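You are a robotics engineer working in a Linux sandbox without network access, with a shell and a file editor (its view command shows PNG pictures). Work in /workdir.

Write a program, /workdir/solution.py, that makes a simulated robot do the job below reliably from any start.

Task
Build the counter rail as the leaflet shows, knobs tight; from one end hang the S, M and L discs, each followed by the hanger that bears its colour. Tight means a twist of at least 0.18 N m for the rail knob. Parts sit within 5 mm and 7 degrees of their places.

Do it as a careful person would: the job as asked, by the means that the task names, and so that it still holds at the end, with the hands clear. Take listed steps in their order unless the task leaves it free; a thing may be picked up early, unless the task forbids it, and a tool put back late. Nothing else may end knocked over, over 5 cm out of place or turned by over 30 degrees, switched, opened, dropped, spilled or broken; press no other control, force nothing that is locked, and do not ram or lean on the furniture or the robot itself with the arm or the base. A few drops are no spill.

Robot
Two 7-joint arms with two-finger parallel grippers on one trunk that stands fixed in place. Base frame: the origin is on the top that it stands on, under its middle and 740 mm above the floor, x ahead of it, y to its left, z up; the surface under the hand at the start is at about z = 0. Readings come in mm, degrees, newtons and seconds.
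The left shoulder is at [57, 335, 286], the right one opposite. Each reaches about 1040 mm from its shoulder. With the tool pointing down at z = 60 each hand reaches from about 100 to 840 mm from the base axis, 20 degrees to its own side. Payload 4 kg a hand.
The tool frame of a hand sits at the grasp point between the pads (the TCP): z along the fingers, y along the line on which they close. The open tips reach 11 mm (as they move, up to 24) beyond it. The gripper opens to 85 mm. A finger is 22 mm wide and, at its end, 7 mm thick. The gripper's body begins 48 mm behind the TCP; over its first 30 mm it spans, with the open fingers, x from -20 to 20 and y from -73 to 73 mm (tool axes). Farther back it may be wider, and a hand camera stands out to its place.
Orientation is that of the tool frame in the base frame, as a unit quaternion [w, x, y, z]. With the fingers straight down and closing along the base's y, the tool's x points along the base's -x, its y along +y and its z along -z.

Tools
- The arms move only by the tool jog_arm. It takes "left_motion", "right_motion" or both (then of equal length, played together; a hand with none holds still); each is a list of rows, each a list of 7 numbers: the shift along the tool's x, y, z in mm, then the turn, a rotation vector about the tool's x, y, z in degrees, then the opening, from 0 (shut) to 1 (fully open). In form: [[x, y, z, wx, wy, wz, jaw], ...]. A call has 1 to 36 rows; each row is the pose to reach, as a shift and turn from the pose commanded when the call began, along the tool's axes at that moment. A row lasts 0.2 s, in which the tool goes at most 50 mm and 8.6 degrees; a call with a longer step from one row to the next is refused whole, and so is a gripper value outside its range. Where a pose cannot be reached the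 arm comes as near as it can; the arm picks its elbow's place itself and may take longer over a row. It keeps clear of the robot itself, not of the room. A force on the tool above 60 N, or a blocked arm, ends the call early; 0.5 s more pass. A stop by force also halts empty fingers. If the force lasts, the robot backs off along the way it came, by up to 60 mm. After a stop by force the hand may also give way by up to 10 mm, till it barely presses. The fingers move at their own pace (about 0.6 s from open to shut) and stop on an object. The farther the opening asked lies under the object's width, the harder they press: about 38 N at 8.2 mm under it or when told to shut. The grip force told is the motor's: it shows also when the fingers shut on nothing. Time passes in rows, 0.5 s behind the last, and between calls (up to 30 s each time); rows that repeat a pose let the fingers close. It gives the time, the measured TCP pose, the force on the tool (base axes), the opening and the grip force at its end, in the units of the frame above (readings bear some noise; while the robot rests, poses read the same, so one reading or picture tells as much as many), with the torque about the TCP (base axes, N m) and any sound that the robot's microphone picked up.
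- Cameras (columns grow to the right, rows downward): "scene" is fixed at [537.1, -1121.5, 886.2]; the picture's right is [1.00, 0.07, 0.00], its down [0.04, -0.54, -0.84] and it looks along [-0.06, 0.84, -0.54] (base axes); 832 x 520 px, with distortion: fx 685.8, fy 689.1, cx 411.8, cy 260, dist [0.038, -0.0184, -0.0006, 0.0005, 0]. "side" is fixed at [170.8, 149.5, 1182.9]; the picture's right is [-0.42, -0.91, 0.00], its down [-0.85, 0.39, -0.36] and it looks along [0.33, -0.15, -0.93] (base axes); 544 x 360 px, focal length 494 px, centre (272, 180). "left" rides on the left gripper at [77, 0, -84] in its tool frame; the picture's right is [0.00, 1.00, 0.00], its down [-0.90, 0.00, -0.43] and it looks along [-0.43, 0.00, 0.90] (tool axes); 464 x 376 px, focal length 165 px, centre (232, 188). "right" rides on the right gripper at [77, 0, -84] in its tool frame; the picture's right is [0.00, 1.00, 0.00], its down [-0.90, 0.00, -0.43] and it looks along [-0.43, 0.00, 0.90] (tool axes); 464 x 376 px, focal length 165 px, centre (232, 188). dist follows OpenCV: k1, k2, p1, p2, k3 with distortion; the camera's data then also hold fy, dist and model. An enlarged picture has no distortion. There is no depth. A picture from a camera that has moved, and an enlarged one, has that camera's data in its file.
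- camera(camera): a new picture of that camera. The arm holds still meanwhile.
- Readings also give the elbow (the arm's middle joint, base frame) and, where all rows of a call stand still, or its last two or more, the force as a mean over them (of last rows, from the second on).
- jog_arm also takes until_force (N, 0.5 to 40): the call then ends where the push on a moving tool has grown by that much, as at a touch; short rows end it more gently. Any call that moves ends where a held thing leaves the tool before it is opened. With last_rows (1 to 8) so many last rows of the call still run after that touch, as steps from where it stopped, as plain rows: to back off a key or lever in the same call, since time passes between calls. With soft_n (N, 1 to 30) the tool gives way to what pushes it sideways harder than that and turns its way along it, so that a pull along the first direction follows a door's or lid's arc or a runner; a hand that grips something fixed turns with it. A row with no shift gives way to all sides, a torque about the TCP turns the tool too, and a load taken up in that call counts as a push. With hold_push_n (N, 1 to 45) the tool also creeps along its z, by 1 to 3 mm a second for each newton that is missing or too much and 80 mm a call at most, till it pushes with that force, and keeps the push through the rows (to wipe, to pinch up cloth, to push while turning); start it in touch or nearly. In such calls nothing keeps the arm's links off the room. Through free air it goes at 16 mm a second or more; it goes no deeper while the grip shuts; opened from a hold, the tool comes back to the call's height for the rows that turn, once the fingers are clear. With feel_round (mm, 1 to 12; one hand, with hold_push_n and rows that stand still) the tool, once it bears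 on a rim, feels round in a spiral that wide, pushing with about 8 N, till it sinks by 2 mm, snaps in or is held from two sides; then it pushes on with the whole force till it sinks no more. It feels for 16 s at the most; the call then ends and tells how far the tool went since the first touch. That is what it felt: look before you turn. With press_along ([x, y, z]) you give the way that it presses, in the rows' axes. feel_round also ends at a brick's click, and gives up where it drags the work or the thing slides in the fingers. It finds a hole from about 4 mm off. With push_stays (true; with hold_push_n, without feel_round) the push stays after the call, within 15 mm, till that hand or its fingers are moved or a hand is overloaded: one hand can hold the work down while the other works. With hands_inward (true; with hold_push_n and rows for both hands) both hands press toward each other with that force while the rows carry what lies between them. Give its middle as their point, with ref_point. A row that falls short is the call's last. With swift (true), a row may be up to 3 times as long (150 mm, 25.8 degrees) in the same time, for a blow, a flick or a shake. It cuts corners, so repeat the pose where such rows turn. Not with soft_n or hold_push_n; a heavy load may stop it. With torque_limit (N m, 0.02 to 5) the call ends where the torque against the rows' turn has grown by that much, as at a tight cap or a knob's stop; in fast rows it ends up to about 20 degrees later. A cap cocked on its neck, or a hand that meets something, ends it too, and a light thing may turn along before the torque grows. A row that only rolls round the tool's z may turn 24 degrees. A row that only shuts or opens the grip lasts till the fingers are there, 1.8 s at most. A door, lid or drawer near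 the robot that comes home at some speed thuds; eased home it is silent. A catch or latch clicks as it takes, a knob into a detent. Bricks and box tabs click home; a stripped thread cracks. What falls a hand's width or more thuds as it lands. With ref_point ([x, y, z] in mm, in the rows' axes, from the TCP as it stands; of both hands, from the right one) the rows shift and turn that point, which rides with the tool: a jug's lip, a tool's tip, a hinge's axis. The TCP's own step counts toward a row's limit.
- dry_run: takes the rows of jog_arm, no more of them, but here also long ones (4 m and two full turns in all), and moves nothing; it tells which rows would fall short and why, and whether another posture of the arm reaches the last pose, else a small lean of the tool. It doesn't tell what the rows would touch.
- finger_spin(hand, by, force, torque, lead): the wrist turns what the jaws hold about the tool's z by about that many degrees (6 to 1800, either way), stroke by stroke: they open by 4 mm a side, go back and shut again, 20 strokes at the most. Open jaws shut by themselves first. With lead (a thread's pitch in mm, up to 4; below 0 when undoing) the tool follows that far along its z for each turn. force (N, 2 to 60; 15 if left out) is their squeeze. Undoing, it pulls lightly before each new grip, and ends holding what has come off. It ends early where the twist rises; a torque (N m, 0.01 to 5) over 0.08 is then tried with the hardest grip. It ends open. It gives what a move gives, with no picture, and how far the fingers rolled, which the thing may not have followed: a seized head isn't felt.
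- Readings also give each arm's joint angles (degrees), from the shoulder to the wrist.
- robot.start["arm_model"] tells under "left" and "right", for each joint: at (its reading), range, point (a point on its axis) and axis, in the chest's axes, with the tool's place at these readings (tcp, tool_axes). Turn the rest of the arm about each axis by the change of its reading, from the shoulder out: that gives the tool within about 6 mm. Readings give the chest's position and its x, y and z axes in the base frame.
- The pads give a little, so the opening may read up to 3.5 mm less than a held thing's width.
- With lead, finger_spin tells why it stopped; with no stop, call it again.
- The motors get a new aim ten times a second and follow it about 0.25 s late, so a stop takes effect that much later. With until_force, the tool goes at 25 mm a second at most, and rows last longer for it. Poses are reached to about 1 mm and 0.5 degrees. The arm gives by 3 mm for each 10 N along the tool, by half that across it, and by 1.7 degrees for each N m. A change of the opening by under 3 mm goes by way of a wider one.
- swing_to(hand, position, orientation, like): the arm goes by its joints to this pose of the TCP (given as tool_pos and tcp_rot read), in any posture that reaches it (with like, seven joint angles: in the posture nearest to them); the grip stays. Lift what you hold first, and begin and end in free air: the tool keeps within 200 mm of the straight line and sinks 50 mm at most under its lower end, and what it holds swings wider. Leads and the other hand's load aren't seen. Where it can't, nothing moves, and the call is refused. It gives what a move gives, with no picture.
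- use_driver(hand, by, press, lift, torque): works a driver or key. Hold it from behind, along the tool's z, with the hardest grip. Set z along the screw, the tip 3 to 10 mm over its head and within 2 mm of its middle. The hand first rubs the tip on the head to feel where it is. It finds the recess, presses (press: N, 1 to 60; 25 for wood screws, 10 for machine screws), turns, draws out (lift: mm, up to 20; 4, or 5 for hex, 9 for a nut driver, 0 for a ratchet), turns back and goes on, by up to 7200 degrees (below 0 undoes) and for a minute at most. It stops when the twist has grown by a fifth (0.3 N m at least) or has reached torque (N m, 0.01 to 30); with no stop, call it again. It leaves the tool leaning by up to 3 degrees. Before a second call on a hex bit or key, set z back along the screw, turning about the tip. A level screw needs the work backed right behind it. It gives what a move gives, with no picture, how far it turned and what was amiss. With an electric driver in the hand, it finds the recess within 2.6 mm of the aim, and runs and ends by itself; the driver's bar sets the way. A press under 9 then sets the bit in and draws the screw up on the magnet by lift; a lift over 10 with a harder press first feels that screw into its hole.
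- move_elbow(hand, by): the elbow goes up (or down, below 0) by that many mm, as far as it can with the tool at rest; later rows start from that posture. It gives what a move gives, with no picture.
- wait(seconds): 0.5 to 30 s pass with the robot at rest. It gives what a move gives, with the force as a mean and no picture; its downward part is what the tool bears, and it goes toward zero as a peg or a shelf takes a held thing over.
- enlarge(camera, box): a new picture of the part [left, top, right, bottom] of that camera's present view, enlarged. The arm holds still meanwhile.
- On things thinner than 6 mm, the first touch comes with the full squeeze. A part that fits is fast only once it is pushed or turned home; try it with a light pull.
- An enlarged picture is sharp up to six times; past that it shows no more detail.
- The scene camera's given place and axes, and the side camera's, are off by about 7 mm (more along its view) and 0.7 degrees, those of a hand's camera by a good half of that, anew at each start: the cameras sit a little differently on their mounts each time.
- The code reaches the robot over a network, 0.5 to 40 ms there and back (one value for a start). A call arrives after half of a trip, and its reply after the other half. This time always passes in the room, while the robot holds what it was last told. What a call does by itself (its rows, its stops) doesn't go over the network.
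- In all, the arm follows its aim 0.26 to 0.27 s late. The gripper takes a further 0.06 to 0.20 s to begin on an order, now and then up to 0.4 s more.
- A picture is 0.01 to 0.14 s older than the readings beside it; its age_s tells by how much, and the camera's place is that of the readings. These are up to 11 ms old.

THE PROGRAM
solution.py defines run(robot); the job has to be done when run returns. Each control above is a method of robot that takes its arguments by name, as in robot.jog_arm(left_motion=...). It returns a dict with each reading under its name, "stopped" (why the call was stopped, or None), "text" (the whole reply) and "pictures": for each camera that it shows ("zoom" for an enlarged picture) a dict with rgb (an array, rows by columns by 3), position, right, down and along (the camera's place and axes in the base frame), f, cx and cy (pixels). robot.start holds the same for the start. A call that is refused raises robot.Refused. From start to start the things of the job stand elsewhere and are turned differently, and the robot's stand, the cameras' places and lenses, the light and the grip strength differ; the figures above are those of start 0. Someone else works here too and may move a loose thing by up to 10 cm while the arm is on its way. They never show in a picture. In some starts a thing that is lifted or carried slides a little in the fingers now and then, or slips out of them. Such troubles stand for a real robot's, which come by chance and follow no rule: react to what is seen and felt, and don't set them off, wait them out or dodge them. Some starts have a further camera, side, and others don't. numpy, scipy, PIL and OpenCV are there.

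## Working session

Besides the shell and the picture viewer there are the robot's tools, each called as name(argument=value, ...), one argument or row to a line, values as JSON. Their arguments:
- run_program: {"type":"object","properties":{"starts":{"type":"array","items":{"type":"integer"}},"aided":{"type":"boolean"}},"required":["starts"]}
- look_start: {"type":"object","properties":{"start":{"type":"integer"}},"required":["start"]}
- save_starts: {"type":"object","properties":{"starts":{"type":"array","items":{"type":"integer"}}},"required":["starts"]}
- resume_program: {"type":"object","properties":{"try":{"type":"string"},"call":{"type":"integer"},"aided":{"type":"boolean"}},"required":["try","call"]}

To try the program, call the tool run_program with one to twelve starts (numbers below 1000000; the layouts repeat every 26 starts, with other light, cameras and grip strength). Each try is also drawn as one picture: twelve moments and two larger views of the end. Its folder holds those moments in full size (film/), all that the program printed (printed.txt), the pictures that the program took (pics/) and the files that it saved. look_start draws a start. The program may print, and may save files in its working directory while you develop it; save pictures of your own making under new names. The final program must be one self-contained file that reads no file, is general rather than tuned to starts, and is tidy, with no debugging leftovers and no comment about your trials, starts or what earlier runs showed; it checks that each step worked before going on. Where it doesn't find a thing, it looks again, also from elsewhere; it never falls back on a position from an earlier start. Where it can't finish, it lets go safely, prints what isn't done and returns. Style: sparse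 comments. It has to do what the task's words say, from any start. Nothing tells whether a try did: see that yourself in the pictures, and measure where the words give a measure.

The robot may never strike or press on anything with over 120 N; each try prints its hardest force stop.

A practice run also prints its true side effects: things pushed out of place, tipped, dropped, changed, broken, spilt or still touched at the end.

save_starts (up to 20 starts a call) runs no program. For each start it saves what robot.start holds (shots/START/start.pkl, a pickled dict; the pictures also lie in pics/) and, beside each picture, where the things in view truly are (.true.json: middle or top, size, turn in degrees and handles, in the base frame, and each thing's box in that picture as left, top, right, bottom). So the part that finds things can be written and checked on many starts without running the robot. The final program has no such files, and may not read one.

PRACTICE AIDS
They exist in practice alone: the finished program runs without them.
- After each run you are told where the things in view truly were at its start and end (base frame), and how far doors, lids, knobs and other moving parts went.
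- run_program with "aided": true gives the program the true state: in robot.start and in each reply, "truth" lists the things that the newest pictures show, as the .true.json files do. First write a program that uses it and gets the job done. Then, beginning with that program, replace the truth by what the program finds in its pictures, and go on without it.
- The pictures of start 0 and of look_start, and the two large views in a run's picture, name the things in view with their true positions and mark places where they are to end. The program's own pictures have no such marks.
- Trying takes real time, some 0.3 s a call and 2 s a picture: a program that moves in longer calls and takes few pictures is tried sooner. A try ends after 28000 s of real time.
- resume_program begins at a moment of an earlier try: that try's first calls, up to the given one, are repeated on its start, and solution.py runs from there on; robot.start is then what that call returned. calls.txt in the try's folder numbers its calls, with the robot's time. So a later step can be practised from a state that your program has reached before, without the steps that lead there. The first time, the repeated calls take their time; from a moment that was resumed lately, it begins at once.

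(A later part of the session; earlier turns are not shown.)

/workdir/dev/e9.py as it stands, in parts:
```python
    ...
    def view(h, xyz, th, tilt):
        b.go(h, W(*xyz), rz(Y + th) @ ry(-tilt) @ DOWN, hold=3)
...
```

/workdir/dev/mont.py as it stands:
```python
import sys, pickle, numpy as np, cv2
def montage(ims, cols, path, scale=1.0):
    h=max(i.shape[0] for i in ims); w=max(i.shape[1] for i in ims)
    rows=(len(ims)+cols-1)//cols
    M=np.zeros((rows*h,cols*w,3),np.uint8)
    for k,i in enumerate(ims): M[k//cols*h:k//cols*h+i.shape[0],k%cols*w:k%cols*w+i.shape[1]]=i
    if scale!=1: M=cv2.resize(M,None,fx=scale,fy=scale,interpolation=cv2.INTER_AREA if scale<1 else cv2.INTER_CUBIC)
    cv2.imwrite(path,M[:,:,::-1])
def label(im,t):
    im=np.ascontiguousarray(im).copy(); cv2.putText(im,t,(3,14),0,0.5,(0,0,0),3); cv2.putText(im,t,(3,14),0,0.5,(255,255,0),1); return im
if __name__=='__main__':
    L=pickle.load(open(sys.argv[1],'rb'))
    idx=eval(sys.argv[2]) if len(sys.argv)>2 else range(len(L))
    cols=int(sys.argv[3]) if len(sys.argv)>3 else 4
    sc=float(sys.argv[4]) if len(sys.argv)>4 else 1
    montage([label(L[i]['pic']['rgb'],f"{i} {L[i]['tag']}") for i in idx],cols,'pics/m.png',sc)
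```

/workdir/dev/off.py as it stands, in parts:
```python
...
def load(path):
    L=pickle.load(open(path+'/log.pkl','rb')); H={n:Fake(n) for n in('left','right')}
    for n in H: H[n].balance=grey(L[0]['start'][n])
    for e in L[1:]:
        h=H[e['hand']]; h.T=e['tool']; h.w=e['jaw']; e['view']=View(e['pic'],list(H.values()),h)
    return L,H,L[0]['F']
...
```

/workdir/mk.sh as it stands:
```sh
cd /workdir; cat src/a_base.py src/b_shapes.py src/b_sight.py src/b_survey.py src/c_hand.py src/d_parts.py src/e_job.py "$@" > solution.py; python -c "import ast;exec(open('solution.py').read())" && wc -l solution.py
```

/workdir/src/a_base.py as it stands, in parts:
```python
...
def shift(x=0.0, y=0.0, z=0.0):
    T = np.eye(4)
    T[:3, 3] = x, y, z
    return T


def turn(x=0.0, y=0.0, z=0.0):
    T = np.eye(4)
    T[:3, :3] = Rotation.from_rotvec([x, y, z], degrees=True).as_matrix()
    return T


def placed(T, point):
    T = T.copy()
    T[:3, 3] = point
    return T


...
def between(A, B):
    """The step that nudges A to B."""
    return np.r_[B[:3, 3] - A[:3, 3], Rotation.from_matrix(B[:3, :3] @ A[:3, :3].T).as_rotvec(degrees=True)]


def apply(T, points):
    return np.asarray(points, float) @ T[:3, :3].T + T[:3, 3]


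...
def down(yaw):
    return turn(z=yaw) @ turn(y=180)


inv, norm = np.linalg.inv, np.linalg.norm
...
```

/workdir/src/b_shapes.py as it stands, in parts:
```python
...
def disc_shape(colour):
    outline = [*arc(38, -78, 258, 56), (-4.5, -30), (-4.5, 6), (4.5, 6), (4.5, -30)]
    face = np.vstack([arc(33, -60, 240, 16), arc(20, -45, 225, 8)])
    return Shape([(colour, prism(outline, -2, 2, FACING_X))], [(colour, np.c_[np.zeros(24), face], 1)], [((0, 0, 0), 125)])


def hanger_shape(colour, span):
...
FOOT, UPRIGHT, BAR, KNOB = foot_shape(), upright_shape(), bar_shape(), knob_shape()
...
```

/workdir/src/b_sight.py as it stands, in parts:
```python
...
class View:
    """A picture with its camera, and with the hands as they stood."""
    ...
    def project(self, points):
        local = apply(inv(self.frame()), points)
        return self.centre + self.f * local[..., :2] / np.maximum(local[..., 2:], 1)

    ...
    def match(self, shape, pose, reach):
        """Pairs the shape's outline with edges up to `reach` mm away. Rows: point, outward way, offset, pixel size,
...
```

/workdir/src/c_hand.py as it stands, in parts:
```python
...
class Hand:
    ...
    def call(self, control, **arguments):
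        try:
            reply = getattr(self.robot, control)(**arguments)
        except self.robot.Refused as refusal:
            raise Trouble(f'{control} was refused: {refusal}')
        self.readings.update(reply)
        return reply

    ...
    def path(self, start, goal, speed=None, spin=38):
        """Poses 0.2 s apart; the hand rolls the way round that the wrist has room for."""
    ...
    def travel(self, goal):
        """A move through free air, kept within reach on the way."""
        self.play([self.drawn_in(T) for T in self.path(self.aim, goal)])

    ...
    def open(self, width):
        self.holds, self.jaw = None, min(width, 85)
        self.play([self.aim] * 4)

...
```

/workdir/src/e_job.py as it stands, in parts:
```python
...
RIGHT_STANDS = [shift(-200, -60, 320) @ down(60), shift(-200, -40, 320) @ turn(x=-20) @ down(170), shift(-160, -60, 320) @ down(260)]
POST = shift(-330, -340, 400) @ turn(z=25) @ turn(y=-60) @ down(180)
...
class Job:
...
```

```bash
cd /workdir; grep -v '^$' runs/021_start2/printed.txt | cut -c1-170 | sed 's/  */ /g' | head -130
```

```text
 59 seek bar [ 0.1 -130.3 28.9 0. 5.5 179.9] 0.61
 59 seek first upright [280.1 79.9 190.4 0.3 -0.1 91.1] 0.56
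 59 seek second upright [370.2 80. 190.5 1.9 0.3 -88.5] 0.56
 59 seek first knob [ 280. -124.9 24.6 -0.2 0. 114.9] 0.74
 59 seek second knob [ 370. -125. 24.5 0.3 -0.2 -155.8] 0.69
 59 seek yellow disc [385.7 -19.6 47.3 -0.1 -1.1 -0.3] 0.51
 59 seek green disc [275.4 -19.8 47.7 -0. -0.6 -0.2] 0.44
 59 seek red disc [330.1 -19.6 47.1 0. -0.5 -0.1] 0.48
 59 letters [('yellow disc', {'S': np.float64(0.583905202847749), 'M': np.float64(-0.16285300908415087), 'L': np.float64(0.6121875503156463)}), ('green disc', {'S': np
 59 seek yellow hanger [-334. -19.9 138.9 -0. 0.5 -0. ] 0.52
 59 seek green hanger [-389.3 -19.9 138.4 0. 0.4 0. ] 0.55
 59 seek red hanger [-279.1 -19.8 139.1 -0. 0.5 -0. ] 0.59
 59 choose first upright [ 280.1 79.9 184.6 -128.4 126. 0.4] 0
 109 spot first upright [280.4 80.4 188.8 0.2 -0.1 91. ] 0.71 pics 47-50
 113 spot first upright [280.5 80.8 188.8 0.4 -0.3 90.7] 0.80 pics 51-52
 119 feel first upright [281.6 80.1 229.6 0.3 0.1 91.5] 0.70 pics 53-56
 128 feel first upright [-189.4 2.1 230.7 -0.2 0.2 89.5] 0.65 pics 57-60
 135 lower first upright [-189.6 0.2 191.8 0.1 -0. 90.2] 0 -3.20
 139 spot first upright [-189.7 0.8 193.1 0.1 0.2 89.1] 0.66 pics 61-64
 139 choose second upright [ 370.3 80.1 184.7 -178.6 -2.3 -1.5] 0
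 147 spot second upright [369.6 80.3 189.8 -0.2 0.3 1.1] 0.71 pics 65-68
 152 spot second upright [369.4 80.3 189.7 -0.1 0.6 0.8] 0.79 pics 69-70
 157 feel second upright [370.1 81.3 231.6 -0.3 -0.1 1.5] 0.59 pics 71-74
 165 feel second upright [190.1 1.5 230.1 -0.1 -0. -89.5] 0.66 pics 75-78
 171 lower second upright [190.6 -0.3 193.3 -0. -0.1 -89.9] 0 -1.69
 176 spot second upright [190.2 -0.1 193.6 0.2 0.3 -90.3] 0.68 pics 79-82
 176 choose bar [ 0.1 -129.5 42.3 176.5 -0. -0. ] 0.00
 183 spot bar [ -0.4 -129.7 28.5 0. -0.6 180. ] 0.70 pics 83-87
 189 spot bar [ -0.8 -129.6 28.5 0.4 -0.6 179.9] 0.70 pics 88-89
 194 feel bar [ 0.1 -128.8 63.6 -0. -1.3 179.9] 0.70 pics 90-94
 202 feel bar [ -0.3 0.4 242.9 -0.4 -0.4 179.9] 0.66 pics 95-99
 209 lower bar [ 0.7 -0. 204.6 0.1 -0.2 179.9] 0 -0.38
 214 spot bar [ 0.7 0. 204.5 -0. -3. 179.9] 0.70 pics 100-104
 214 choose first knob [ 279.1 -122.9 40. 147.8 -94.4 10.6] 8
 221 spot first knob [ 280. -124.8 24.3 0.1 -0.2 114.9] 0.78 pics 105-106
 226 spot first knob [ 280. -124.3 24.4 0.1 -0.2 114.9] 0.72 pics 107-107
 230 feel first knob [ 280. -124.1 55.1 0.2 -0.1 114.9] 0.71 pics 108-109
 241 choose first knob [ 220. -99.8 39.6 -151.5 96.7 0.3] 0
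 244 spot first knob [ 220.1 -100.1 24.4 0.6 -0.6 114.9] 0.78 pics 110-111
 248 spot first knob [220. -99.7 24.4 0.6 -0.6 114.9] 0.65 pics 112-112
 253 feel first knob [ 220.9 -100.4 54.6 0.6 -0.6 114.8] 0.71 pics 113-114
 262 feel first knob [-189.4 1. 247.3 -0.4 -0.1 -125.8] 0.67 pics 115-116
 266 lower first knob [-189.9 0.8 234.7 -0.4 -0.2 -125.8] 0 5.71
 335 spin first knob [-190.3 0.6 232.5 -0.5 0.5 -116.1] t: 334.6
left_tool_pos: [354.0, -98.6, 246.8]
left_tcp_rot: [-0.002, 0.581, 0.814, -0.005]
left_force: [1.1, -0.1, -0.4]
left_mean force: [-0.08, -0.11, -0.2]
left_torque: [-0.02, -0.01, 0.0]
left_gripper_width: 41.6
left_finger_force: 0.0
left_joint angles: [25.6, 43.9, -60.3, 73.8, 36.8, 82.3, 168
 407 spin first knob [-188.2 2.3 229.2 -0. 0.6 -116.1] t: 406.8
left_tool_pos: [354.3, -96.0, 243.5]
left_tcp_rot: [-0.004, 0.581, 0.814, -0.002]
left_force: [-0.8, -0.7, 0.3]
left_mean force: [0.15, 0.08, 0.17]
left_torque: [-0.02, 0.01, 0.0]
left_gripper_width: 41.3
left_finger_force: 0.0
left_joint angles: [25.6, 43.7, -59.5, 74.3, 36.5, 81.9, 168.5]
 444 spin first knob [-189.3 1.2 228.6 0.3 0.4 77.7] t: 443.9
left_tool_pos: [352.6, -97.2, 242.9]
left_tcp_rot: [0.004, 0.878, -0.479, -0.001]
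left_force: [0.1, 0.6, -0.1]
left_mean force: [0.18, -0.06, 0.0]
left_torque: [-0.01, 0.02, -0.01]
left_gripper_width: 41.3
left_finger_force: 0.1
left_joint angles: [47.5, 31.9, -13.2, 75.9, 6.8, 72.8, -3.4]
 448 spot first knob [-189.7 0.3 228. 0.3 0.3 77.7] 0.65 pics 117-118
 448 choose second knob [ 367.5 -121.5 39.4 151.3 -80.1 21.7] 16
 456 spot second knob [ 369.9 -124.7 24.2 -0.4 -0.1 124.2] 0.75 pics 119-120
 461 spot second knob [ 369.8 -124.4 24.2 -0.4 -0.1 124.2] 0.74 pics 121-121
 465 feel second knob [ 370.8 -123.9 54.2 -0.4 -0.1 124.2] 0.71 pics 122-123
 478 choose second knob [ 179.8 -120. 39.4 -141.9 110.5 -0.5] 0
 483 spot second knob [ 180. -119.9 24.3 0. -0.5 104.1] 0.79 pics 124-125
 488 spot second knob [ 180.1 -119.6 24.3 0. -0.5 104.1] 0.63 pics 126-126
 492 feel second knob [ 180.8 -120.4 54.6 0. -0.5 104.1] 0.63 pics 127-128
 504 feel second knob [190.1 0.4 248.6 -0. -0.1 -86.1] 0.67 pics 129-130
 508 lower second knob [189.7 -0.1 235.2 -0.2 -0.1 -86.1] 0 6.22
 576 spin second knob [188.9 0.9 231.8 -0.3 -0. -55.2] t: 576.2
left_tool_pos: [621.4, 170.4, 245.7]
left_tcp_rot: [0.001, 0.089, 0.996, -0.002]
left_force: [-0.1, 0.5, -0.2]
left_mean force: [-0.1, -0.18, 0.0]
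left_torque: [-0.01, -0.01, 0.02]
left_gripper_width: 41.2
left_finger_force: 0.1
left_joint angles: [-1.4, 45.9, -40.7, 57.9, 27.9, 84.5, 157.9
 648 spin second knob [188.6 0.7 229.7 -0.1 -0.8 -54.9] t: 648.4
left_tool_pos: [621.2, 170.0, 243.6]
left_tcp_rot: [0.006, 0.086, 0.996, 0.002]
left_force: [0.4, 0.7, -0.1]
left_mean force: [0.06, 0.02, 0.04]
left_torque: [-0.01, -0.03, -0.01]
left_gripper_width: 41.2
left_finger_force: 0.1
left_joint angles: [-0.9, 45.3, -39.5, 59.0, 27.6, 83.2, 157.5]
 686 spin second knob [189.8 0.2 229.2 -1. 0.1 131.1] t: 685.7
left_tool_pos: [621.4, 169.7, 243.1]
left_tcp_rot: [-0.002, 0.999, -0.034, 0.007]
left_force: [-0.5, -0.4, -0.2]
left_mean force: [-0.26, 0.01, 0.2]
left_torque: [0.0, 0.01, -0.01]
left_gripper_width: 41.2
left_finger_force: 0.1
left_joint angles: [16.8, 40.0, 1.7, 60.2, -0.7, 79.1, -11.5]
 690 spot second knob [189.9 0.5 228.2 -0.7 -0.3 131.1] 0.77 pics 131-132
 690 choose yellow disc [ 385.1 -16.1 80.5 124.2 -125.1 7.8] 6
 695 spot yellow disc [385.8 -19.6 46.8 -1.9 0.1 179.5] 0.54 pics 133-134
 699 spot yellow disc [386.3 -19.6 46.8 -1.9 0.1 179.2] 0.60 pics 135-135
 704 feel yellow disc [386.3 -19.5 97.5 -1.8 -1. 179.1] 0.68 pics 136-137
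 715 feel yellow disc [-123.9 1.5 261. 0.1 -0.1 179.7] 0.69 pics 138-139
 724 lower yellow disc [-124. 0.8 205.1 0. -0.3 179.7] 0 3.08
 728 spot yellow disc [-124.4 0.7 200.8 0.7 1. -179.9] 0.66 pics 140-141
 728 choose green disc [ 275. -23.3 81. -123.7 124.1 5.8] 6
 733 spot green disc [275.5 -19.6 47.2 0.1 -0.6 -0.5] 0.62 pics 142-143
 738 spot green disc [276.2 -19.5 47.2 0.1 -0.8 -1. ] 0.61 pics 144-144
 743 feel green disc [276.5 -19.5 96.7 0.9 -0.8 -0.9] 0.70 pics 145-146
 752 feel green disc [-23.8 1. 261.9 -0.1 -0. -0.3] 0.64 pics 147-148
 760 lower green disc [-24.5 0.1 205.6 0. 0. -0.3] 0 3.63
 765 spot green disc [-24.2 0.4 201.1 -0.2 -0.4 -0.3] 0.63 pics 149-150
 765 choose red disc [ 329.9 -19.6 80.5 -126.9 127.1 -0.5] 0
 770 spot red disc [330.6 -19.4 46.9 0.2 -0.7 -0.4] 0.64 pics 151-152
 774 spot red disc [330.7 -19.5 46.9 0.2 -0.6 -0.5] 0.61 pics 153-153
 780 feel red disc [331.1 -18.2 96.5 1.1 -0.8 -0.8] 0.68 pics 154-155
 789 feel red disc [ 75.5 0.8 261.7 -0.5 0.1 -0.4] 0.67 pics 156-157
 797 lower red disc [ 75.1 -0.4 204.7 -0.1 0.2 -0.4] 0 2.73
 802 spot red disc [ 76.6 0.8 201.2 -0.5 -0.3 -0.3] 0.63 pics 158-159
```

```bash
cd /workdir && grep -v '^$' runs/021_start11/printed.txt | cut -c1-250 | sed 's/  */ /g' | tail -32; grep -hv '^ *[0-9]' runs/021_start8/printed.txt | grep -v '^$' | cut -c1-200
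```

```text
 764 spot red disc [329.8 -20.2 47.5 -0. 0.4 0.2] 0.63 pics 151-152
 769 spot red disc [329.8 -20. 47.5 -0. 0.3 0.1] 0.65 pics 153-153
 774 feel red disc [329.8 -20.6 98.4 0.6 0.3 -0.2] 0.67 pics 154-155
 783 feel red disc [ 74.3 -2.6 262. -0.6 0.1 -0.2] 0.64 pics 156-157
 791 lower red disc [ 74.1 -1.6 207.5 0.1 0. -0.2] 0 5.51
 795 spot red disc [ 73.4 -1.2 202.8 -0.2 0.2 0. ] 0.61 pics 158-159
 795 choose yellow hanger [-333.9 6.7 155.9 112.8 -112.6 25.3] 0
 801 spot yellow hanger [-332.4 -20.5 140.7 -0.3 1.2 -0.1] 0.48 pics 160-163
 806 spot yellow hanger [-332.4 -20.3 140.6 -0.4 1.2 0. ] 0.49 pics 164-165
 812 feel yellow hanger [-332.7 -20.4 211.3 -0.6 1.2 0.1] 0.47 pics 166-169
 822 feel yellow hanger [-75.1 43.2 397. 0.8 -0.1 -0.1] 0.59 pics 170-173
 831 feel yellow hanger [-75.3 18. 273.9 35. -0.1 -0.1] 0.52 pics 174-177
 843 lower yellow hanger [-75.7 -1.8 192.7 0.1 0. -0.2] 0 1.22
 848 spot yellow hanger [-75.4 -0.8 192.2 3.5 0.1 -0. ] 0.61 pics 178-181
 848 choose green hanger [-389.1 6.8 155.5 112.9 -112.5 25.3] 0
green hanger: left hand out of reach, approached as far as the arm can: row 1 (row 1: the arm would meet the other arm; short by 11.0 mm and 0.0 degrees)
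 857 choose green hanger [-389.1 6.8 155.5 112.9 -112.5 25.3] 0
green hanger: left hand out of reach, approached as far as the arm can: row 2 (row 2: the arm would meet the other arm; short by 4.0 mm and 0.0 degrees)
 864 choose green hanger [-389.1 6.8 155.5 112.9 -112.5 25.3] 0
green hanger: left hand out of reach, approached as far as the arm can: row 2 (row 2: the arm would meet the other arm; short by 4.0 mm and 0.0 degrees)
 872 choose green hanger [-389.1 6.8 155.5 112.9 -112.5 25.3] 0
green hanger: left hand out of reach, approached as far as the arm can: row 2 (row 2: the arm would meet the other arm; short by 4.0 mm and 0.0 degrees)
 879 choose green hanger [-389.1 6.8 155.5 112.9 -112.5 25.3] 0
green hanger: left hand out of reach, approached as far as the arm can: row 3 (row 3: the arm would meet the other arm; short by 34.0 mm and 0.0 degrees)
 887 choose green hanger [-389.1 6.8 155.5 112.9 -112.5 25.3] 0
green hanger: left hand out of reach, approached as far as the arm can: row 2 (row 2: the arm would meet the other arm; short by 8.0 mm and 0.0 degrees)
 894 choose green hanger [-389.1 6.8 155.5 112.9 -112.5 25.3] 0
green hanger: left hand out of reach, approached as far as the arm can: row 2 (row 2: the arm would meet the other arm; short by 6.0 mm and 0.0 degrees)
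 901 choose green hanger [-389.1 6.8 155.5 112.9 -112.5 25.3] 0
green hanger: left hand out of reach, approached as far as the arm can: row 2 (row 2: the arm would meet the other arm; short by 7.0 mm and 0.0 degrees)
Stopped, as the green hanger could not be mounted. Not done: green hanger, red hanger
END 907.9 ['green hanger', 'red hanger'] 
left_tool_pos: [353.7, -98.3, 246.7]
left_tcp_rot: [-0.006, 0.579, 0.815, -0.004]
left_force: [0.0, -1.0, -0.4]
left_mean force: [0.02, -0.14, -0.13]
left_torque: [0.01, 0.0, 0.02]
left_gripper_width: 41.7
left_finger_force: 0.1
left_joint angles: [25.9, 44.0, -60.0, 73.3, 36.6, 82.9, 168.2
left_tool_pos: [355.3, -97.5, 246.1]
left_tcp_rot: [-0.006, 0.578, 0.816, -0.002]
left_force: [0.3, 1.2, 0.4]
left_mean force: [0.14, 0.01, -0.16]
left_torque: [0.02, -0.04, 0.0]
left_gripper_width: 41.7
left_finger_force: 0.0
left_joint angles: [26.1, 43.8, -59.1, 73.3, 36.1, 82.7, 168.7]
left_tool_pos: [355.1, -97.8, 245.4]
left_tcp_rot: [-0.002, -0.593, 0.805, 0.001]
left_force: [0.2, 0.4, 0.2]
left_mean force: [-0.01, 0.23, 0.08]
left_torque: [0.01, 0.03, -0.03]
left_gripper_width: 41.3
left_finger_force: 0.2
left_joint angles: [41.2, 33.8, -24.7, 74.6, 13.7, 74.6, 41.5]
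left_tool_pos: [621.5, 169.6, 246.6]
left_tcp_rot: [0.006, 0.1, 0.995, 0.004]
left_force: [-0.7, -0.8, -0.4]
left_mean force: [0.2, -0.11, 0.0]
left_torque: [0.0, 0.0, 0.01]
left_gripper_width: 41.4
left_finger_force: 0.2
left_joint angles: [-1.0, 45.6, -40.6, 58.4, 28.6, 84.1, 158.6]
left_
left_tool_pos: [621.9, 168.9, 245.8]
left_tcp_rot: [0.004, 0.098, 0.995, 0.006]
left_force: [0.7, 0.6, 0.9]
left_mean force: [-0.1, 0.14, -0.12]
left_torque: [0.0, 0.0, -0.06]
left_gripper_width: 41.2
left_finger_force: 0.1
left_joint angles: [-0.4, 45.7, -39.5, 57.9, 28.0, 84.4, 158.8]
lef
left_tool_pos: [620.7, 169.3, 245.2]
left_tcp_rot: [-0.012, 0.994, -0.112, 0.004]
left_force: [-0.2, 0.1, 0.6]
left_mean force: [-0.01, 0.11, -0.07]
left_torque: [-0.03, 0.0, -0.05]
left_gripper_width: 41.2
left_finger_force: 0.1
left_joint angles: [16.7, 40.3, 0.1, 59.2, 1.3, 80.3, -3.9]
l
END 958.1 [] 
```

```bash
cd /workdir && grep -v '^$' runs/021_start2/printed.txt | cut -c1-200 | sed 's/  */ /g' | tail -52 | grep -v still; grep -h letters runs/021_*/printed.txt | sed 's/np.float64(\(-\?[0-9]*\.[0-9][0-9]\)[0-9e-]*)/\1/g'; grep -n -A3 'meet the other' runs/021_start11/calls.txt | head -5 | cut -c1-300
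```

```text
 802 choose yellow hanger [-333.8 7.3 155.2 112.7 -112.5 25.5] 0
 808 spot yellow hanger [-332.7 -19. 138.9 -0.2 0.9 0. ] 0.43 pics 160-163
 814 spot yellow hanger [-332.2 -19.3 138.9 -0.2 1. -0.1] 0.55 pics 164-165
 820 feel yellow hanger [-332.8 -16.2 205.3 0.1 1. -0.3] 0.47 pics 166-169
 828 feel yellow hanger [-73.9 41.4 402.4 0.3 -0. -0.2] 0.61 pics 170-173
 837 feel yellow hanger [-74.5 19.3 273. 34.8 0.2 -0.1] 0.55 pics 174-177
 850 lower yellow hanger [-74.1 -0.2 190.4 0.1 -0.1 -0.1] 0 -1.07
 854 spot yellow hanger [-74.1 0.5 190.3 2.9 -0. 0.2] 0.59 pics 178-181
 854 choose green hanger [-389.2 7.3 154.7 112.8 -112.6 25.5] 0
 860 spot green hanger [-388. -19.4 139.3 -0.1 0.7 -0. ] 0.40 pics 182-185
 865 spot green hanger [-387.9 -19.3 139.3 -0.1 0.8 -0.1] 0.53 pics 186-187
 871 feel green hanger [-387.1 -20.5 211.4 -0.7 0.5 -0.3] 0.40 pics 188-191
 881 feel green hanger [ 25.7 46.9 395.3 0.6 -0. -0. ] 0.64 pics 192-195
 890 feel green hanger [ 26.1 19.4 273.6 35. 0.1 0.1] 0.57 pics 196-199
 903 lower green hanger [ 25.9 -0.7 190.3 0.1 0.2 -0.1] 0 -1.12
 908 spot green hanger [ 26. 0.2 190.3 2.9 0. -0.1] 0.63 pics 200-203
 908 choose red hanger [-279. 7.3 155.4 112.7 -112.6 25.6] 0
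 914 spot red hanger [-278.1 -18.4 137.5 -0.1 0.9 -0.1] 0.53 pics 204-207
 919 spot red hanger [-277.5 -18.9 137.5 -0.2 1. -0. ] 0.56 pics 208-209
 925 feel red hanger [-277.8 -16.5 206.7 -0.2 1.2 -0.1] 0.63 pics 210-213
 938 choose red hanger [-300.3 6.5 152.3 112.5 -112.1 25.2] 0
 941 spot red hanger [-300.4 -22.5 134.4 -1.8 0.9 -0.2] 0.42 pics 214-217
 946 spot red hanger [-301.1 -22.2 134.4 -1.8 1.3 -0.3] 0.52 pics 218-219
red hanger: the fingers closed to 0.0 mm, not to 6
 954 choose red hanger [-300.6 5.4 149.8 111.2 -111.3 26.2] 0
 956 spot red hanger [-302.3 -23.5 133.6 -1.7 0.6 -0.4] 0.40 pics 220-223
 961 spot red hanger [-302. -23.2 133.6 -1.8 0.7 -0.4] 0.51 pics 224-225
red hanger: the fingers closed to 0.0 mm, not to 6
 968 choose red hanger [-301.6 4.4 149.1 111.3 -111.7 26.7] 0
 970 spot red hanger [-302.9 -24.9 133. -1.4 0.3 -0.4] 0.39 pics 226-229
 976 spot red hanger [-302.9 -24.7 133. -1.5 0.3 -0.4] 0.52 pics 230-231
red hanger: the fingers closed to 0.2 mm, not to 6
 983 choose red hanger [-302.7 2.9 148.7 111.5 -112.1 26.9] 0
 984 spot red hanger [-302.8 -30.5 132.4 -0.4 0.4 -0.4] 0.42 pics 232-235
 984 choose red hanger [-302.5 -3.2 148.5 112.1 -112.7 25.9] 0
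 987 spot red hanger [-303.6 -31.4 131.8 0.4 -0. -0.3] 0.41 pics 236-239
 993 spot red hanger [-303.4 -31.3 131.8 0.4 0.1 -0.3] 0.54 pics 240-241
red hanger: the fingers closed to 0.1 mm, not to 6
 1000 choose red hanger [-303.2 -4.2 148.3 112.7 -113.3 25.5] 0
 1001 spot red hanger [-303.7 -32.5 131.5 0.6 -0. -0.3] 0.42 pics 242-245
 1006 spot red hanger [-303. -32.7 131.3 -0.1 0.3 -0.4] 0.54 pics 246-247
red hanger: the fingers closed to 0.1 mm, not to 6
 1014 choose red hanger [-302.8 -5.5 147.6 112.4 -113. 25.7] 0
 1017 spot red hanger [-303.6 -33.3 130.5 0.8 -0.1 -0.3] 0.40 pics 248-251
 1022 spot red hanger [-303.4 -33.2 130.4 0.8 0. -0.4] 0.52 pics 252-253
red hanger: the fingers closed to 0.0 mm, not to 6
 1029 choose red hanger [-303.2 -6.3 147.2 112.9 -113.7 25.2] 0
 1030 spot red hanger [-304.2 -35.3 130.3 1.5 -0.3 -0.3] 0.41 pics 254-257
 1036 spot red hanger [-304. -35. 130.3 1.5 -0.2 -0.3] 0.53 pics 258-259
red hanger: the fingers closed to 0.0 mm, not to 6
Stopped, as the red hanger could not be mounted. Not done: red hanger
END 1043.1 ['red hanger'] 
    61 letters [('yellow disc', {'S': 1.08, 'M': 0.00, 'L': 0.49}), ('green disc', {'S': 0.11, 'M': 1.18, 'L': 0.10}), ('red disc', {'S': 0.53, 'M': 0.29, 'L': 2.01})]
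    59 letters [('yellow disc', {'S': 0.58, 'M': -0.16, 'L': 0.61}), ('green disc', {'S': 0.09, 'M': 0.95, 'L': 0.06}), ('red disc', {'S': 0.42, 'M': 0.25, 'L': 1.64})]
    58 letters [('yellow disc', {'S': 0.58, 'M': -0.10, 'L': 0.48}), ('green disc', {'S': 0.09, 'M': 0.88, 'L': 0.07}), ('red disc', {'S': 0.41, 'M': 0.22, 'L': 1.55})]
```

View /workdir/runs/021_start11/film/11_908s.png

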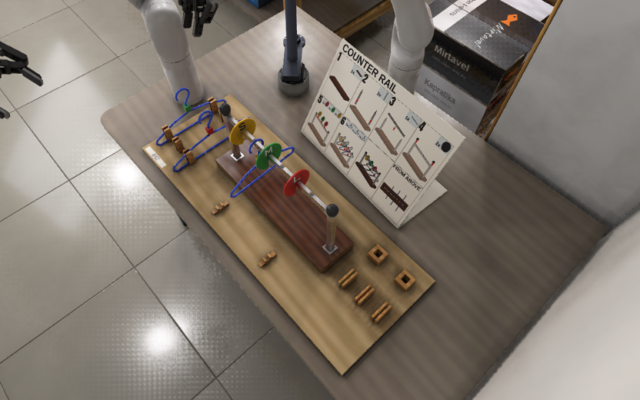

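```bash
cd /workdir && cat > dev/p1.py <<'EOF'

def note(*a): pass
def run(robot):
    job = Job(robot); L, R = job.hands
    F = shift(452.6, -0.2, 0) @ turn(z=45)
    L.travel(placed(L.aim, [*L.aim[:2, 3], 345])); R.travel(placed(R.aim, [*R.aim[:2, 3], 400]))
    R.travel(F @ RIGHT_STANDS[1]); R.travel(F @ POST)
    L.jaw = 21; L.travel(F @ shift(-330, 30, 300) @ turn(x=-26) @ down(90))
    def probe(tag):
        print(tag, R.read('joint angles'), apply(inv(F), R.read('elbow')).round())
        for lean in (0, -26, -41):
            for flip in (0,):
                out = []
                for back in (0, 35, 70, 110):
                    T = F @ shift(-389, 2.6, 145.5) @ turn(x=lean) @ down(90) @ shift(z=-10 - back)
                    rows = [[*between(np.eye(4), inv(L.aim) @ Q).tolist(), L.jaw / 85] for Q in (shift(*F[:3, 0] * 50) @ T, T, shift(*F[:3, 0] * -30) @ T)]
                    t = robot.dry_run(left_motion=rows)['text']
                    import re
                    out.append(re.findall(r'row (\d): [^;]*; short by ([\d.]+)', t) or t[:60])
                print('  lean', lean, out)
    probe('post')
    for name, T in (('B', shift(-450, -400, 400) @ turn(z=25) @ turn(y=-45) @ down(180)), ('C', shift(-200, -330, 330) @ turn(z=25) @ turn(y=-30) @ down(180))):
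        try: R.travel(F @ T); probe(name)
        except Trouble as e: print(name, e)
    R.travel(F @ POST)
    for by in (-100, -100):
        R.call('move_elbow', hand='right', by=by); probe('elbow')
EOF
sh mk.sh dev/p1.py
cat > dev/off2.py <<'EOF'
import pickle, sys, time
sys.path.insert(0,'/workdir/dev')
from mont import montage,label
for _f in ('a_base','b_shapes','b_sight','b_survey','c_hand','d_parts','e_job'): exec(compile(open(f'/workdir/src/{_f}.py').read(),_f,'exec'))
np.set_printoptions(suppress=True,precision=1,linewidth=220)
class Fake:
    def __init__(s,name): s.name=name; s.mount=np.eye(4); s.balance=np.ones(3); s.T=shift(0,0,3000); s.w=85.
    def pose(s): return s.T
    def read(s,k): return s.T[:3,3] if k=='tool_pos' else s.w
class Log:
    def __init__(s,path):
        d=pickle.load(open(f'/workdir/runs/{path}/log.pkl','rb')); s.log,s.notes,s.F=d['log'],d['notes'],d['foot']
        s.H={n:Fake(n) for n in('left','right')}
        for n,h in s.H.items(): h.mount,h.balance=d['mounts'][n]
    def __getitem__(s,i):
        e=s.log[i]
        for n,h in s.H.items(): h.T,h.w=e['tools'][n]
        return View(e['pic'],list(s.H.values()),s.H.get(e['hand']))
    def loc(s,T): return between(np.eye(4),inv(s.F)@T)
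    def truth(s,i,name): return [(apply(inv(s.F),t['centre']).round(1),t['yaw'],t['tilt']) for t in s.log[i]['truth'] or [] if name in t['name']]
SH={'upright':UPRIGHT,'bar':BAR,'knob':KNOB,**{c+' disc':disc_shape(c) for c in('yellow','green','red')},**{c+' hanger':hanger_shape(c,w) for c,w in(('yellow',107),('green',122),('red',137))}}
def shape_of(name): return SH.get(name) or SH[name.split()[-1]]
def draw(view,items,text='',reach=0.8):
    im=np.clip(view.rgb,0,255).astype(np.uint8).copy()
    for shape,pose in items:
        r=view.match(shape,pose,reach)
        for (u,v),q in zip(view.project(r[:,:3]),r):
            good=q[8]*np.exp(-(q[6]/(0.45+0.8*q[7]))**2)>.4
            cv2.circle(im,(int(u*16-8),int(v*16-8)),16,(0,255,255) if good else (255,0,255),-1,cv2.LINE_AA,4)
    return label(im,text)
def note(*a): pass
EOF
cat > dev/show.py <<'EOF'
exec(open('/workdir/dev/off2.py').read())
G=Log(sys.argv[1]); idx=eval(sys.argv[2]); ims=[]
for i in idx:
    items=[(shape_of(n),r[0]) for w,n,r,_ in G.notes if w in('spot','feel') and r[0] is not None and i in r[2]]
    ims.append(draw(G[i],items[:1],str(i)))
montage(ims,int(sys.argv[3]) if len(sys.argv)>3 else 4,'pics/m.png',float(sys.argv[4]) if len(sys.argv)>4 else 0.75)
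EOF
python dev/show.py 021_start2 "[16,204,205,207,210,211,212,213,214,215,217,233]"
```

```text
1160 solution.py
```

run_program(
  starts=[11],
  aided=true,
)

```text
start 11: the program ran to its end; ended at 31 s after 72 calls; force stops 0; side effects: none; picture: runs/022_start11/film.png
truly, at the start (base frame, mm): rail upright middle [594.0, 255.0, 117.0], turned 45.0 degrees; rail upright middle [658.0, 318.0, 117.0], turned 45.0 degrees; notched bar middle [544.0, -92.0, 29.0], turned 45.0 degrees; yellow size disc middle [739.0, 258.0, 48.0], turned 45.0 degrees; small child hanger middle [230.0, -251.0, 86.0], turned 45.0 degrees; green size disc middle [661.0, 180.0, 48.0], turned 45.0 degrees; medium child hanger middle [191.0, -289.0, 86.0], turned 45.0 degrees; red size disc middle [700.0, 219.0, 48.0], turned 45.0 degrees; large child hanger middle [269.0, -212.0, 86.0], turned 45.0 degrees; rail knob middle [739.0, 110.0, 25.0], turned 45.0 degrees; rail knob middle [803.0, 173.0, 25.0], turned 45.0 degrees; rail foot middle [453.0, 0.0, 26.0], turned 45.0 degrees; rail board middle [467.0, -14.0, 32.0], turned 45.0 degrees; rail leaflet middle [288.0, 245.0, 133.0], turned 41.0 degrees
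truly, at the end (base frame, mm): rail upright middle [594.0, 255.0, 117.0], turned 45.0 degrees; rail upright middle [658.0, 318.0, 117.0], turned 45.0 degrees; notched bar middle [544.0, -92.0, 29.0], turned 45.0 degrees; yellow size disc middle [739.0, 258.0, 48.0], turned 45.0 degrees; small child hanger middle [230.0, -251.0, 86.0], turned 45.0 degrees; green size disc middle [661.0, 180.0, 48.0], turned 45.0 degrees; medium child hanger middle [191.0, -289.0, 86.0], turned 45.0 degrees; red size disc middle [700.0, 219.0, 48.0], turned 45.0 degrees; large child hanger middle [269.0, -212.0, 86.0], turned 45.0 degrees; rail knob middle [739.0, 110.0, 25.0], turned 45.0 degrees; rail knob middle [803.0, 173.0, 25.0], turned 45.0 degrees; rail foot middle [453.0, 0.0, 26.0], turned 45.0 degrees; rail board middle [467.0, -14.0, 32.0], turned 45.0 degrees
post [-41.2  29.2  17.9  80.2 -54.8 111.9 128.3] [-504. -162.  655.]
  lean 0 [[('3', '24.0')], [('3', '29.0')], [('2', '4.0')], [('3', '21.0')]]
  lean -26 [[('3', '32.0')], [('2', '6.0')], [('2', '9.0')], [('3', '28.0')]]
  lean -41 [[('3', '32.0')], [('3', '31.0')], [('3', '14.0')], 'every row is in reach']
B [-56.   34.8   7.5  57.7 -40.1 116.8 124.1] [-560. -193.  628.]
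  lean 0 [[('3', '25.0')], [('3', '30.0')], [('2', '5.0')], [('3', '24.0')]]
  lean -26 [[('3', '32.0')], [('2', '6.0')], [('2', '7.0')], [('3', '26.0')]]
  lean -41 [[('3', '32.0')], [('3', '29.0')], [('3', '12.0')], 'every row is in reach']
C [-22.5  23.3   2.1  80.3 -31.1  80.5 100.8] [-450. -114.  673.]
  lean 0 [[('3', '21.0')], [('3', '25.0')], [('3', '27.0')], [('3', '15.0')]]
  lean -26 [[('3', '31.0')], [('2', '5.0')], [('2', '9.0')], [('3', '31.0')]]
  lean -41 [[('3', '31.0')], [('3', '31.0')], [('3', '18.0')], 'every row is in reach']
elbow [-87.9  51.3 -79.1  78.3 -10.   84.   87.8] [-740. -188.  554.]
  lean 0 [[('3', '25.0')], [('3', '30.0')], [('2', '5.0')], [('3', '22.0')]]
  lean -26 [[('3', '31.0')], [('2', '4.0')], [('3', '31.0')], [('3', '15.0')]]
  lean -41 [[('3', '31.0')], [('3', '24.0')], [('3', '5.0')], 'every row is in reach']
elbow [ -86.8   66.5 -102.8   78.3   12.3   83.7   67.2] [-779. -231.  460.]
  lean 0 [[('3', '25.0')], [('3', '30.0')], [('2', '5.0')], [('3', '24.0')]]
  lean -26 [[('3', '31.0')], [('2', '4.0')], [('3', '31.0')], [('3', '17.0')]]
  lean -41 [[('3', '31.0')], [('3', '24.0')], [('3', '6.0')], 'every row is in reach']
```

View /workdir/pics/m.png

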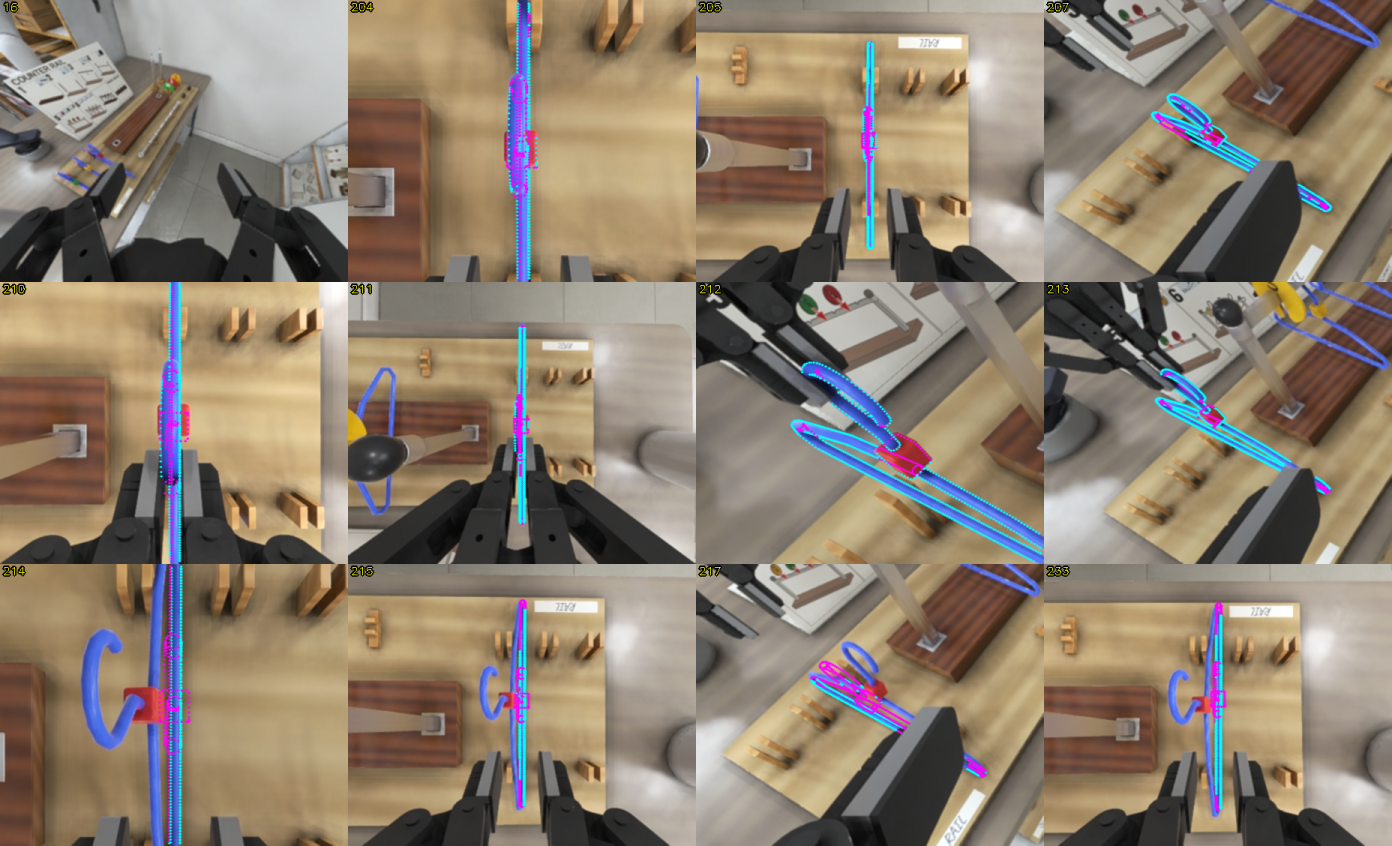

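```bash
cd /workdir && cat > dev/p1.py <<'EOF'

def note(*a): pass
def run(robot):
    import re
    job = Job(robot); L, R = job.hands
    F = shift(452.6, -0.2, 0) @ turn(z=45)
    L.travel(placed(L.aim, [*L.aim[:2, 3], 345])); R.travel(placed(R.aim, [*R.aim[:2, 3], 400]))
    R.travel(F @ RIGHT_STANDS[1]); R.travel(F @ POST)
    L.jaw = 21; L.travel(F @ shift(-330, 30, 300) @ turn(x=-26) @ down(90))
    def limit(T):
        rows = [[*between(np.eye(4), inv(L.aim) @ Q).tolist(), L.jaw / 85] for Q in (shift(*F[:3, 0] * 60) @ T, shift(*F[:3, 0] * -40) @ T)]
        t = re.findall(r'row (\d): [^;]*; short by ([\d.]+)', robot.dry_run(left_motion=rows)['text'])
        return int(float(t[0][1])) - 40 if t else -40
    for jaw in (21, 6):
        L.open(jaw)
        for lean in (10, -26, -41, -55):
            T = F @ shift(-389, 2.6, 145.5) @ turn(x=lean) @ down(90) @ shift(z=-10)
            print(jaw, lean, 'back', [limit(T @ shift(z=-b)) for b in (0, 20, 40, 60, 80)], 'up', [limit(shift(z=b) @ T) for b in (25, 50, 75)])
EOF
sh mk.sh dev/p1.py
```

```text
1151 solution.py
```

run_program(
  starts=[11],
  aided=true,
)

```text
start 11: the program ran to its end; ended at 23 s after 73 calls; force stops 0; side effects: none; picture: runs/023_start11/film.png
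truly, at the start (base frame, mm): rail upright middle [594.0, 255.0, 117.0], turned 45.0 degrees; rail upright middle [658.0, 318.0, 117.0], turned 45.0 degrees; notched bar middle [544.0, -92.0, 29.0], turned 45.0 degrees; yellow size disc middle [739.0, 258.0, 48.0], turned 45.0 degrees; small child hanger middle [230.0, -251.0, 86.0], turned 45.0 degrees; green size disc middle [661.0, 180.0, 48.0], turned 45.0 degrees; medium child hanger middle [191.0, -289.0, 86.0], turned 45.0 degrees; red size disc middle [700.0, 219.0, 48.0], turned 45.0 degrees; large child hanger middle [269.0, -212.0, 86.0], turned 45.0 degrees; rail knob middle [739.0, 110.0, 25.0], turned 45.0 degrees; rail knob middle [803.0, 173.0, 25.0], turned 45.0 degrees; rail foot middle [453.0, 0.0, 26.0], turned 45.0 degrees; rail board middle [467.0, -14.0, 32.0], turned 45.0 degrees; rail leaflet middle [288.0, 245.0, 133.0], turned 41.0 degrees
truly, at the end (base frame, mm): rail upright middle [594.0, 255.0, 117.0], turned 45.0 degrees; rail upright middle [658.0, 318.0, 117.0], turned 45.0 degrees; notched bar middle [544.0, -92.0, 29.0], turned 45.0 degrees; yellow size disc middle [739.0, 258.0, 48.0], turned 45.0 degrees; small child hanger middle [230.0, -251.0, 86.0], turned 45.0 degrees; green size disc middle [661.0, 180.0, 48.0], turned 45.0 degrees; medium child hanger middle [191.0, -289.0, 86.0], turned 45.0 degrees; red size disc middle [700.0, 219.0, 48.0], turned 45.0 degrees; large child hanger middle [269.0, -212.0, 86.0], turned 45.0 degrees; rail knob middle [739.0, 110.0, 25.0], turned 45.0 degrees; rail knob middle [803.0, 173.0, 25.0], turned 45.0 degrees; rail foot middle [453.0, 0.0, 26.0], turned 45.0 degrees; rail board middle [467.0, -14.0, 32.0], turned 45.0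 degrees
21 10 back [-21, -24, -26, -30, -32] up [-16, -14, -10]
21 -26 back [2, 5, 9, 10, 10] up [6, 8, 12]
21 -41 back [2, 2, 0, -9, -21] up [6, 8, 12]
21 -55 back [-1, -7, -19, 43, 60] up [1, 5, 9]
6 10 back [-23, -24, -26, -30, -32] up [-19, -15, -13]
6 -26 back [0, 2, 6, 6, 7] up [2, 6, 8]
6 -41 back [0, 0, -2, -9, -23] up [3, 6, 8]
6 -55 back [-4, -9, -21, 43, 60] up [0, 4, 6]
```

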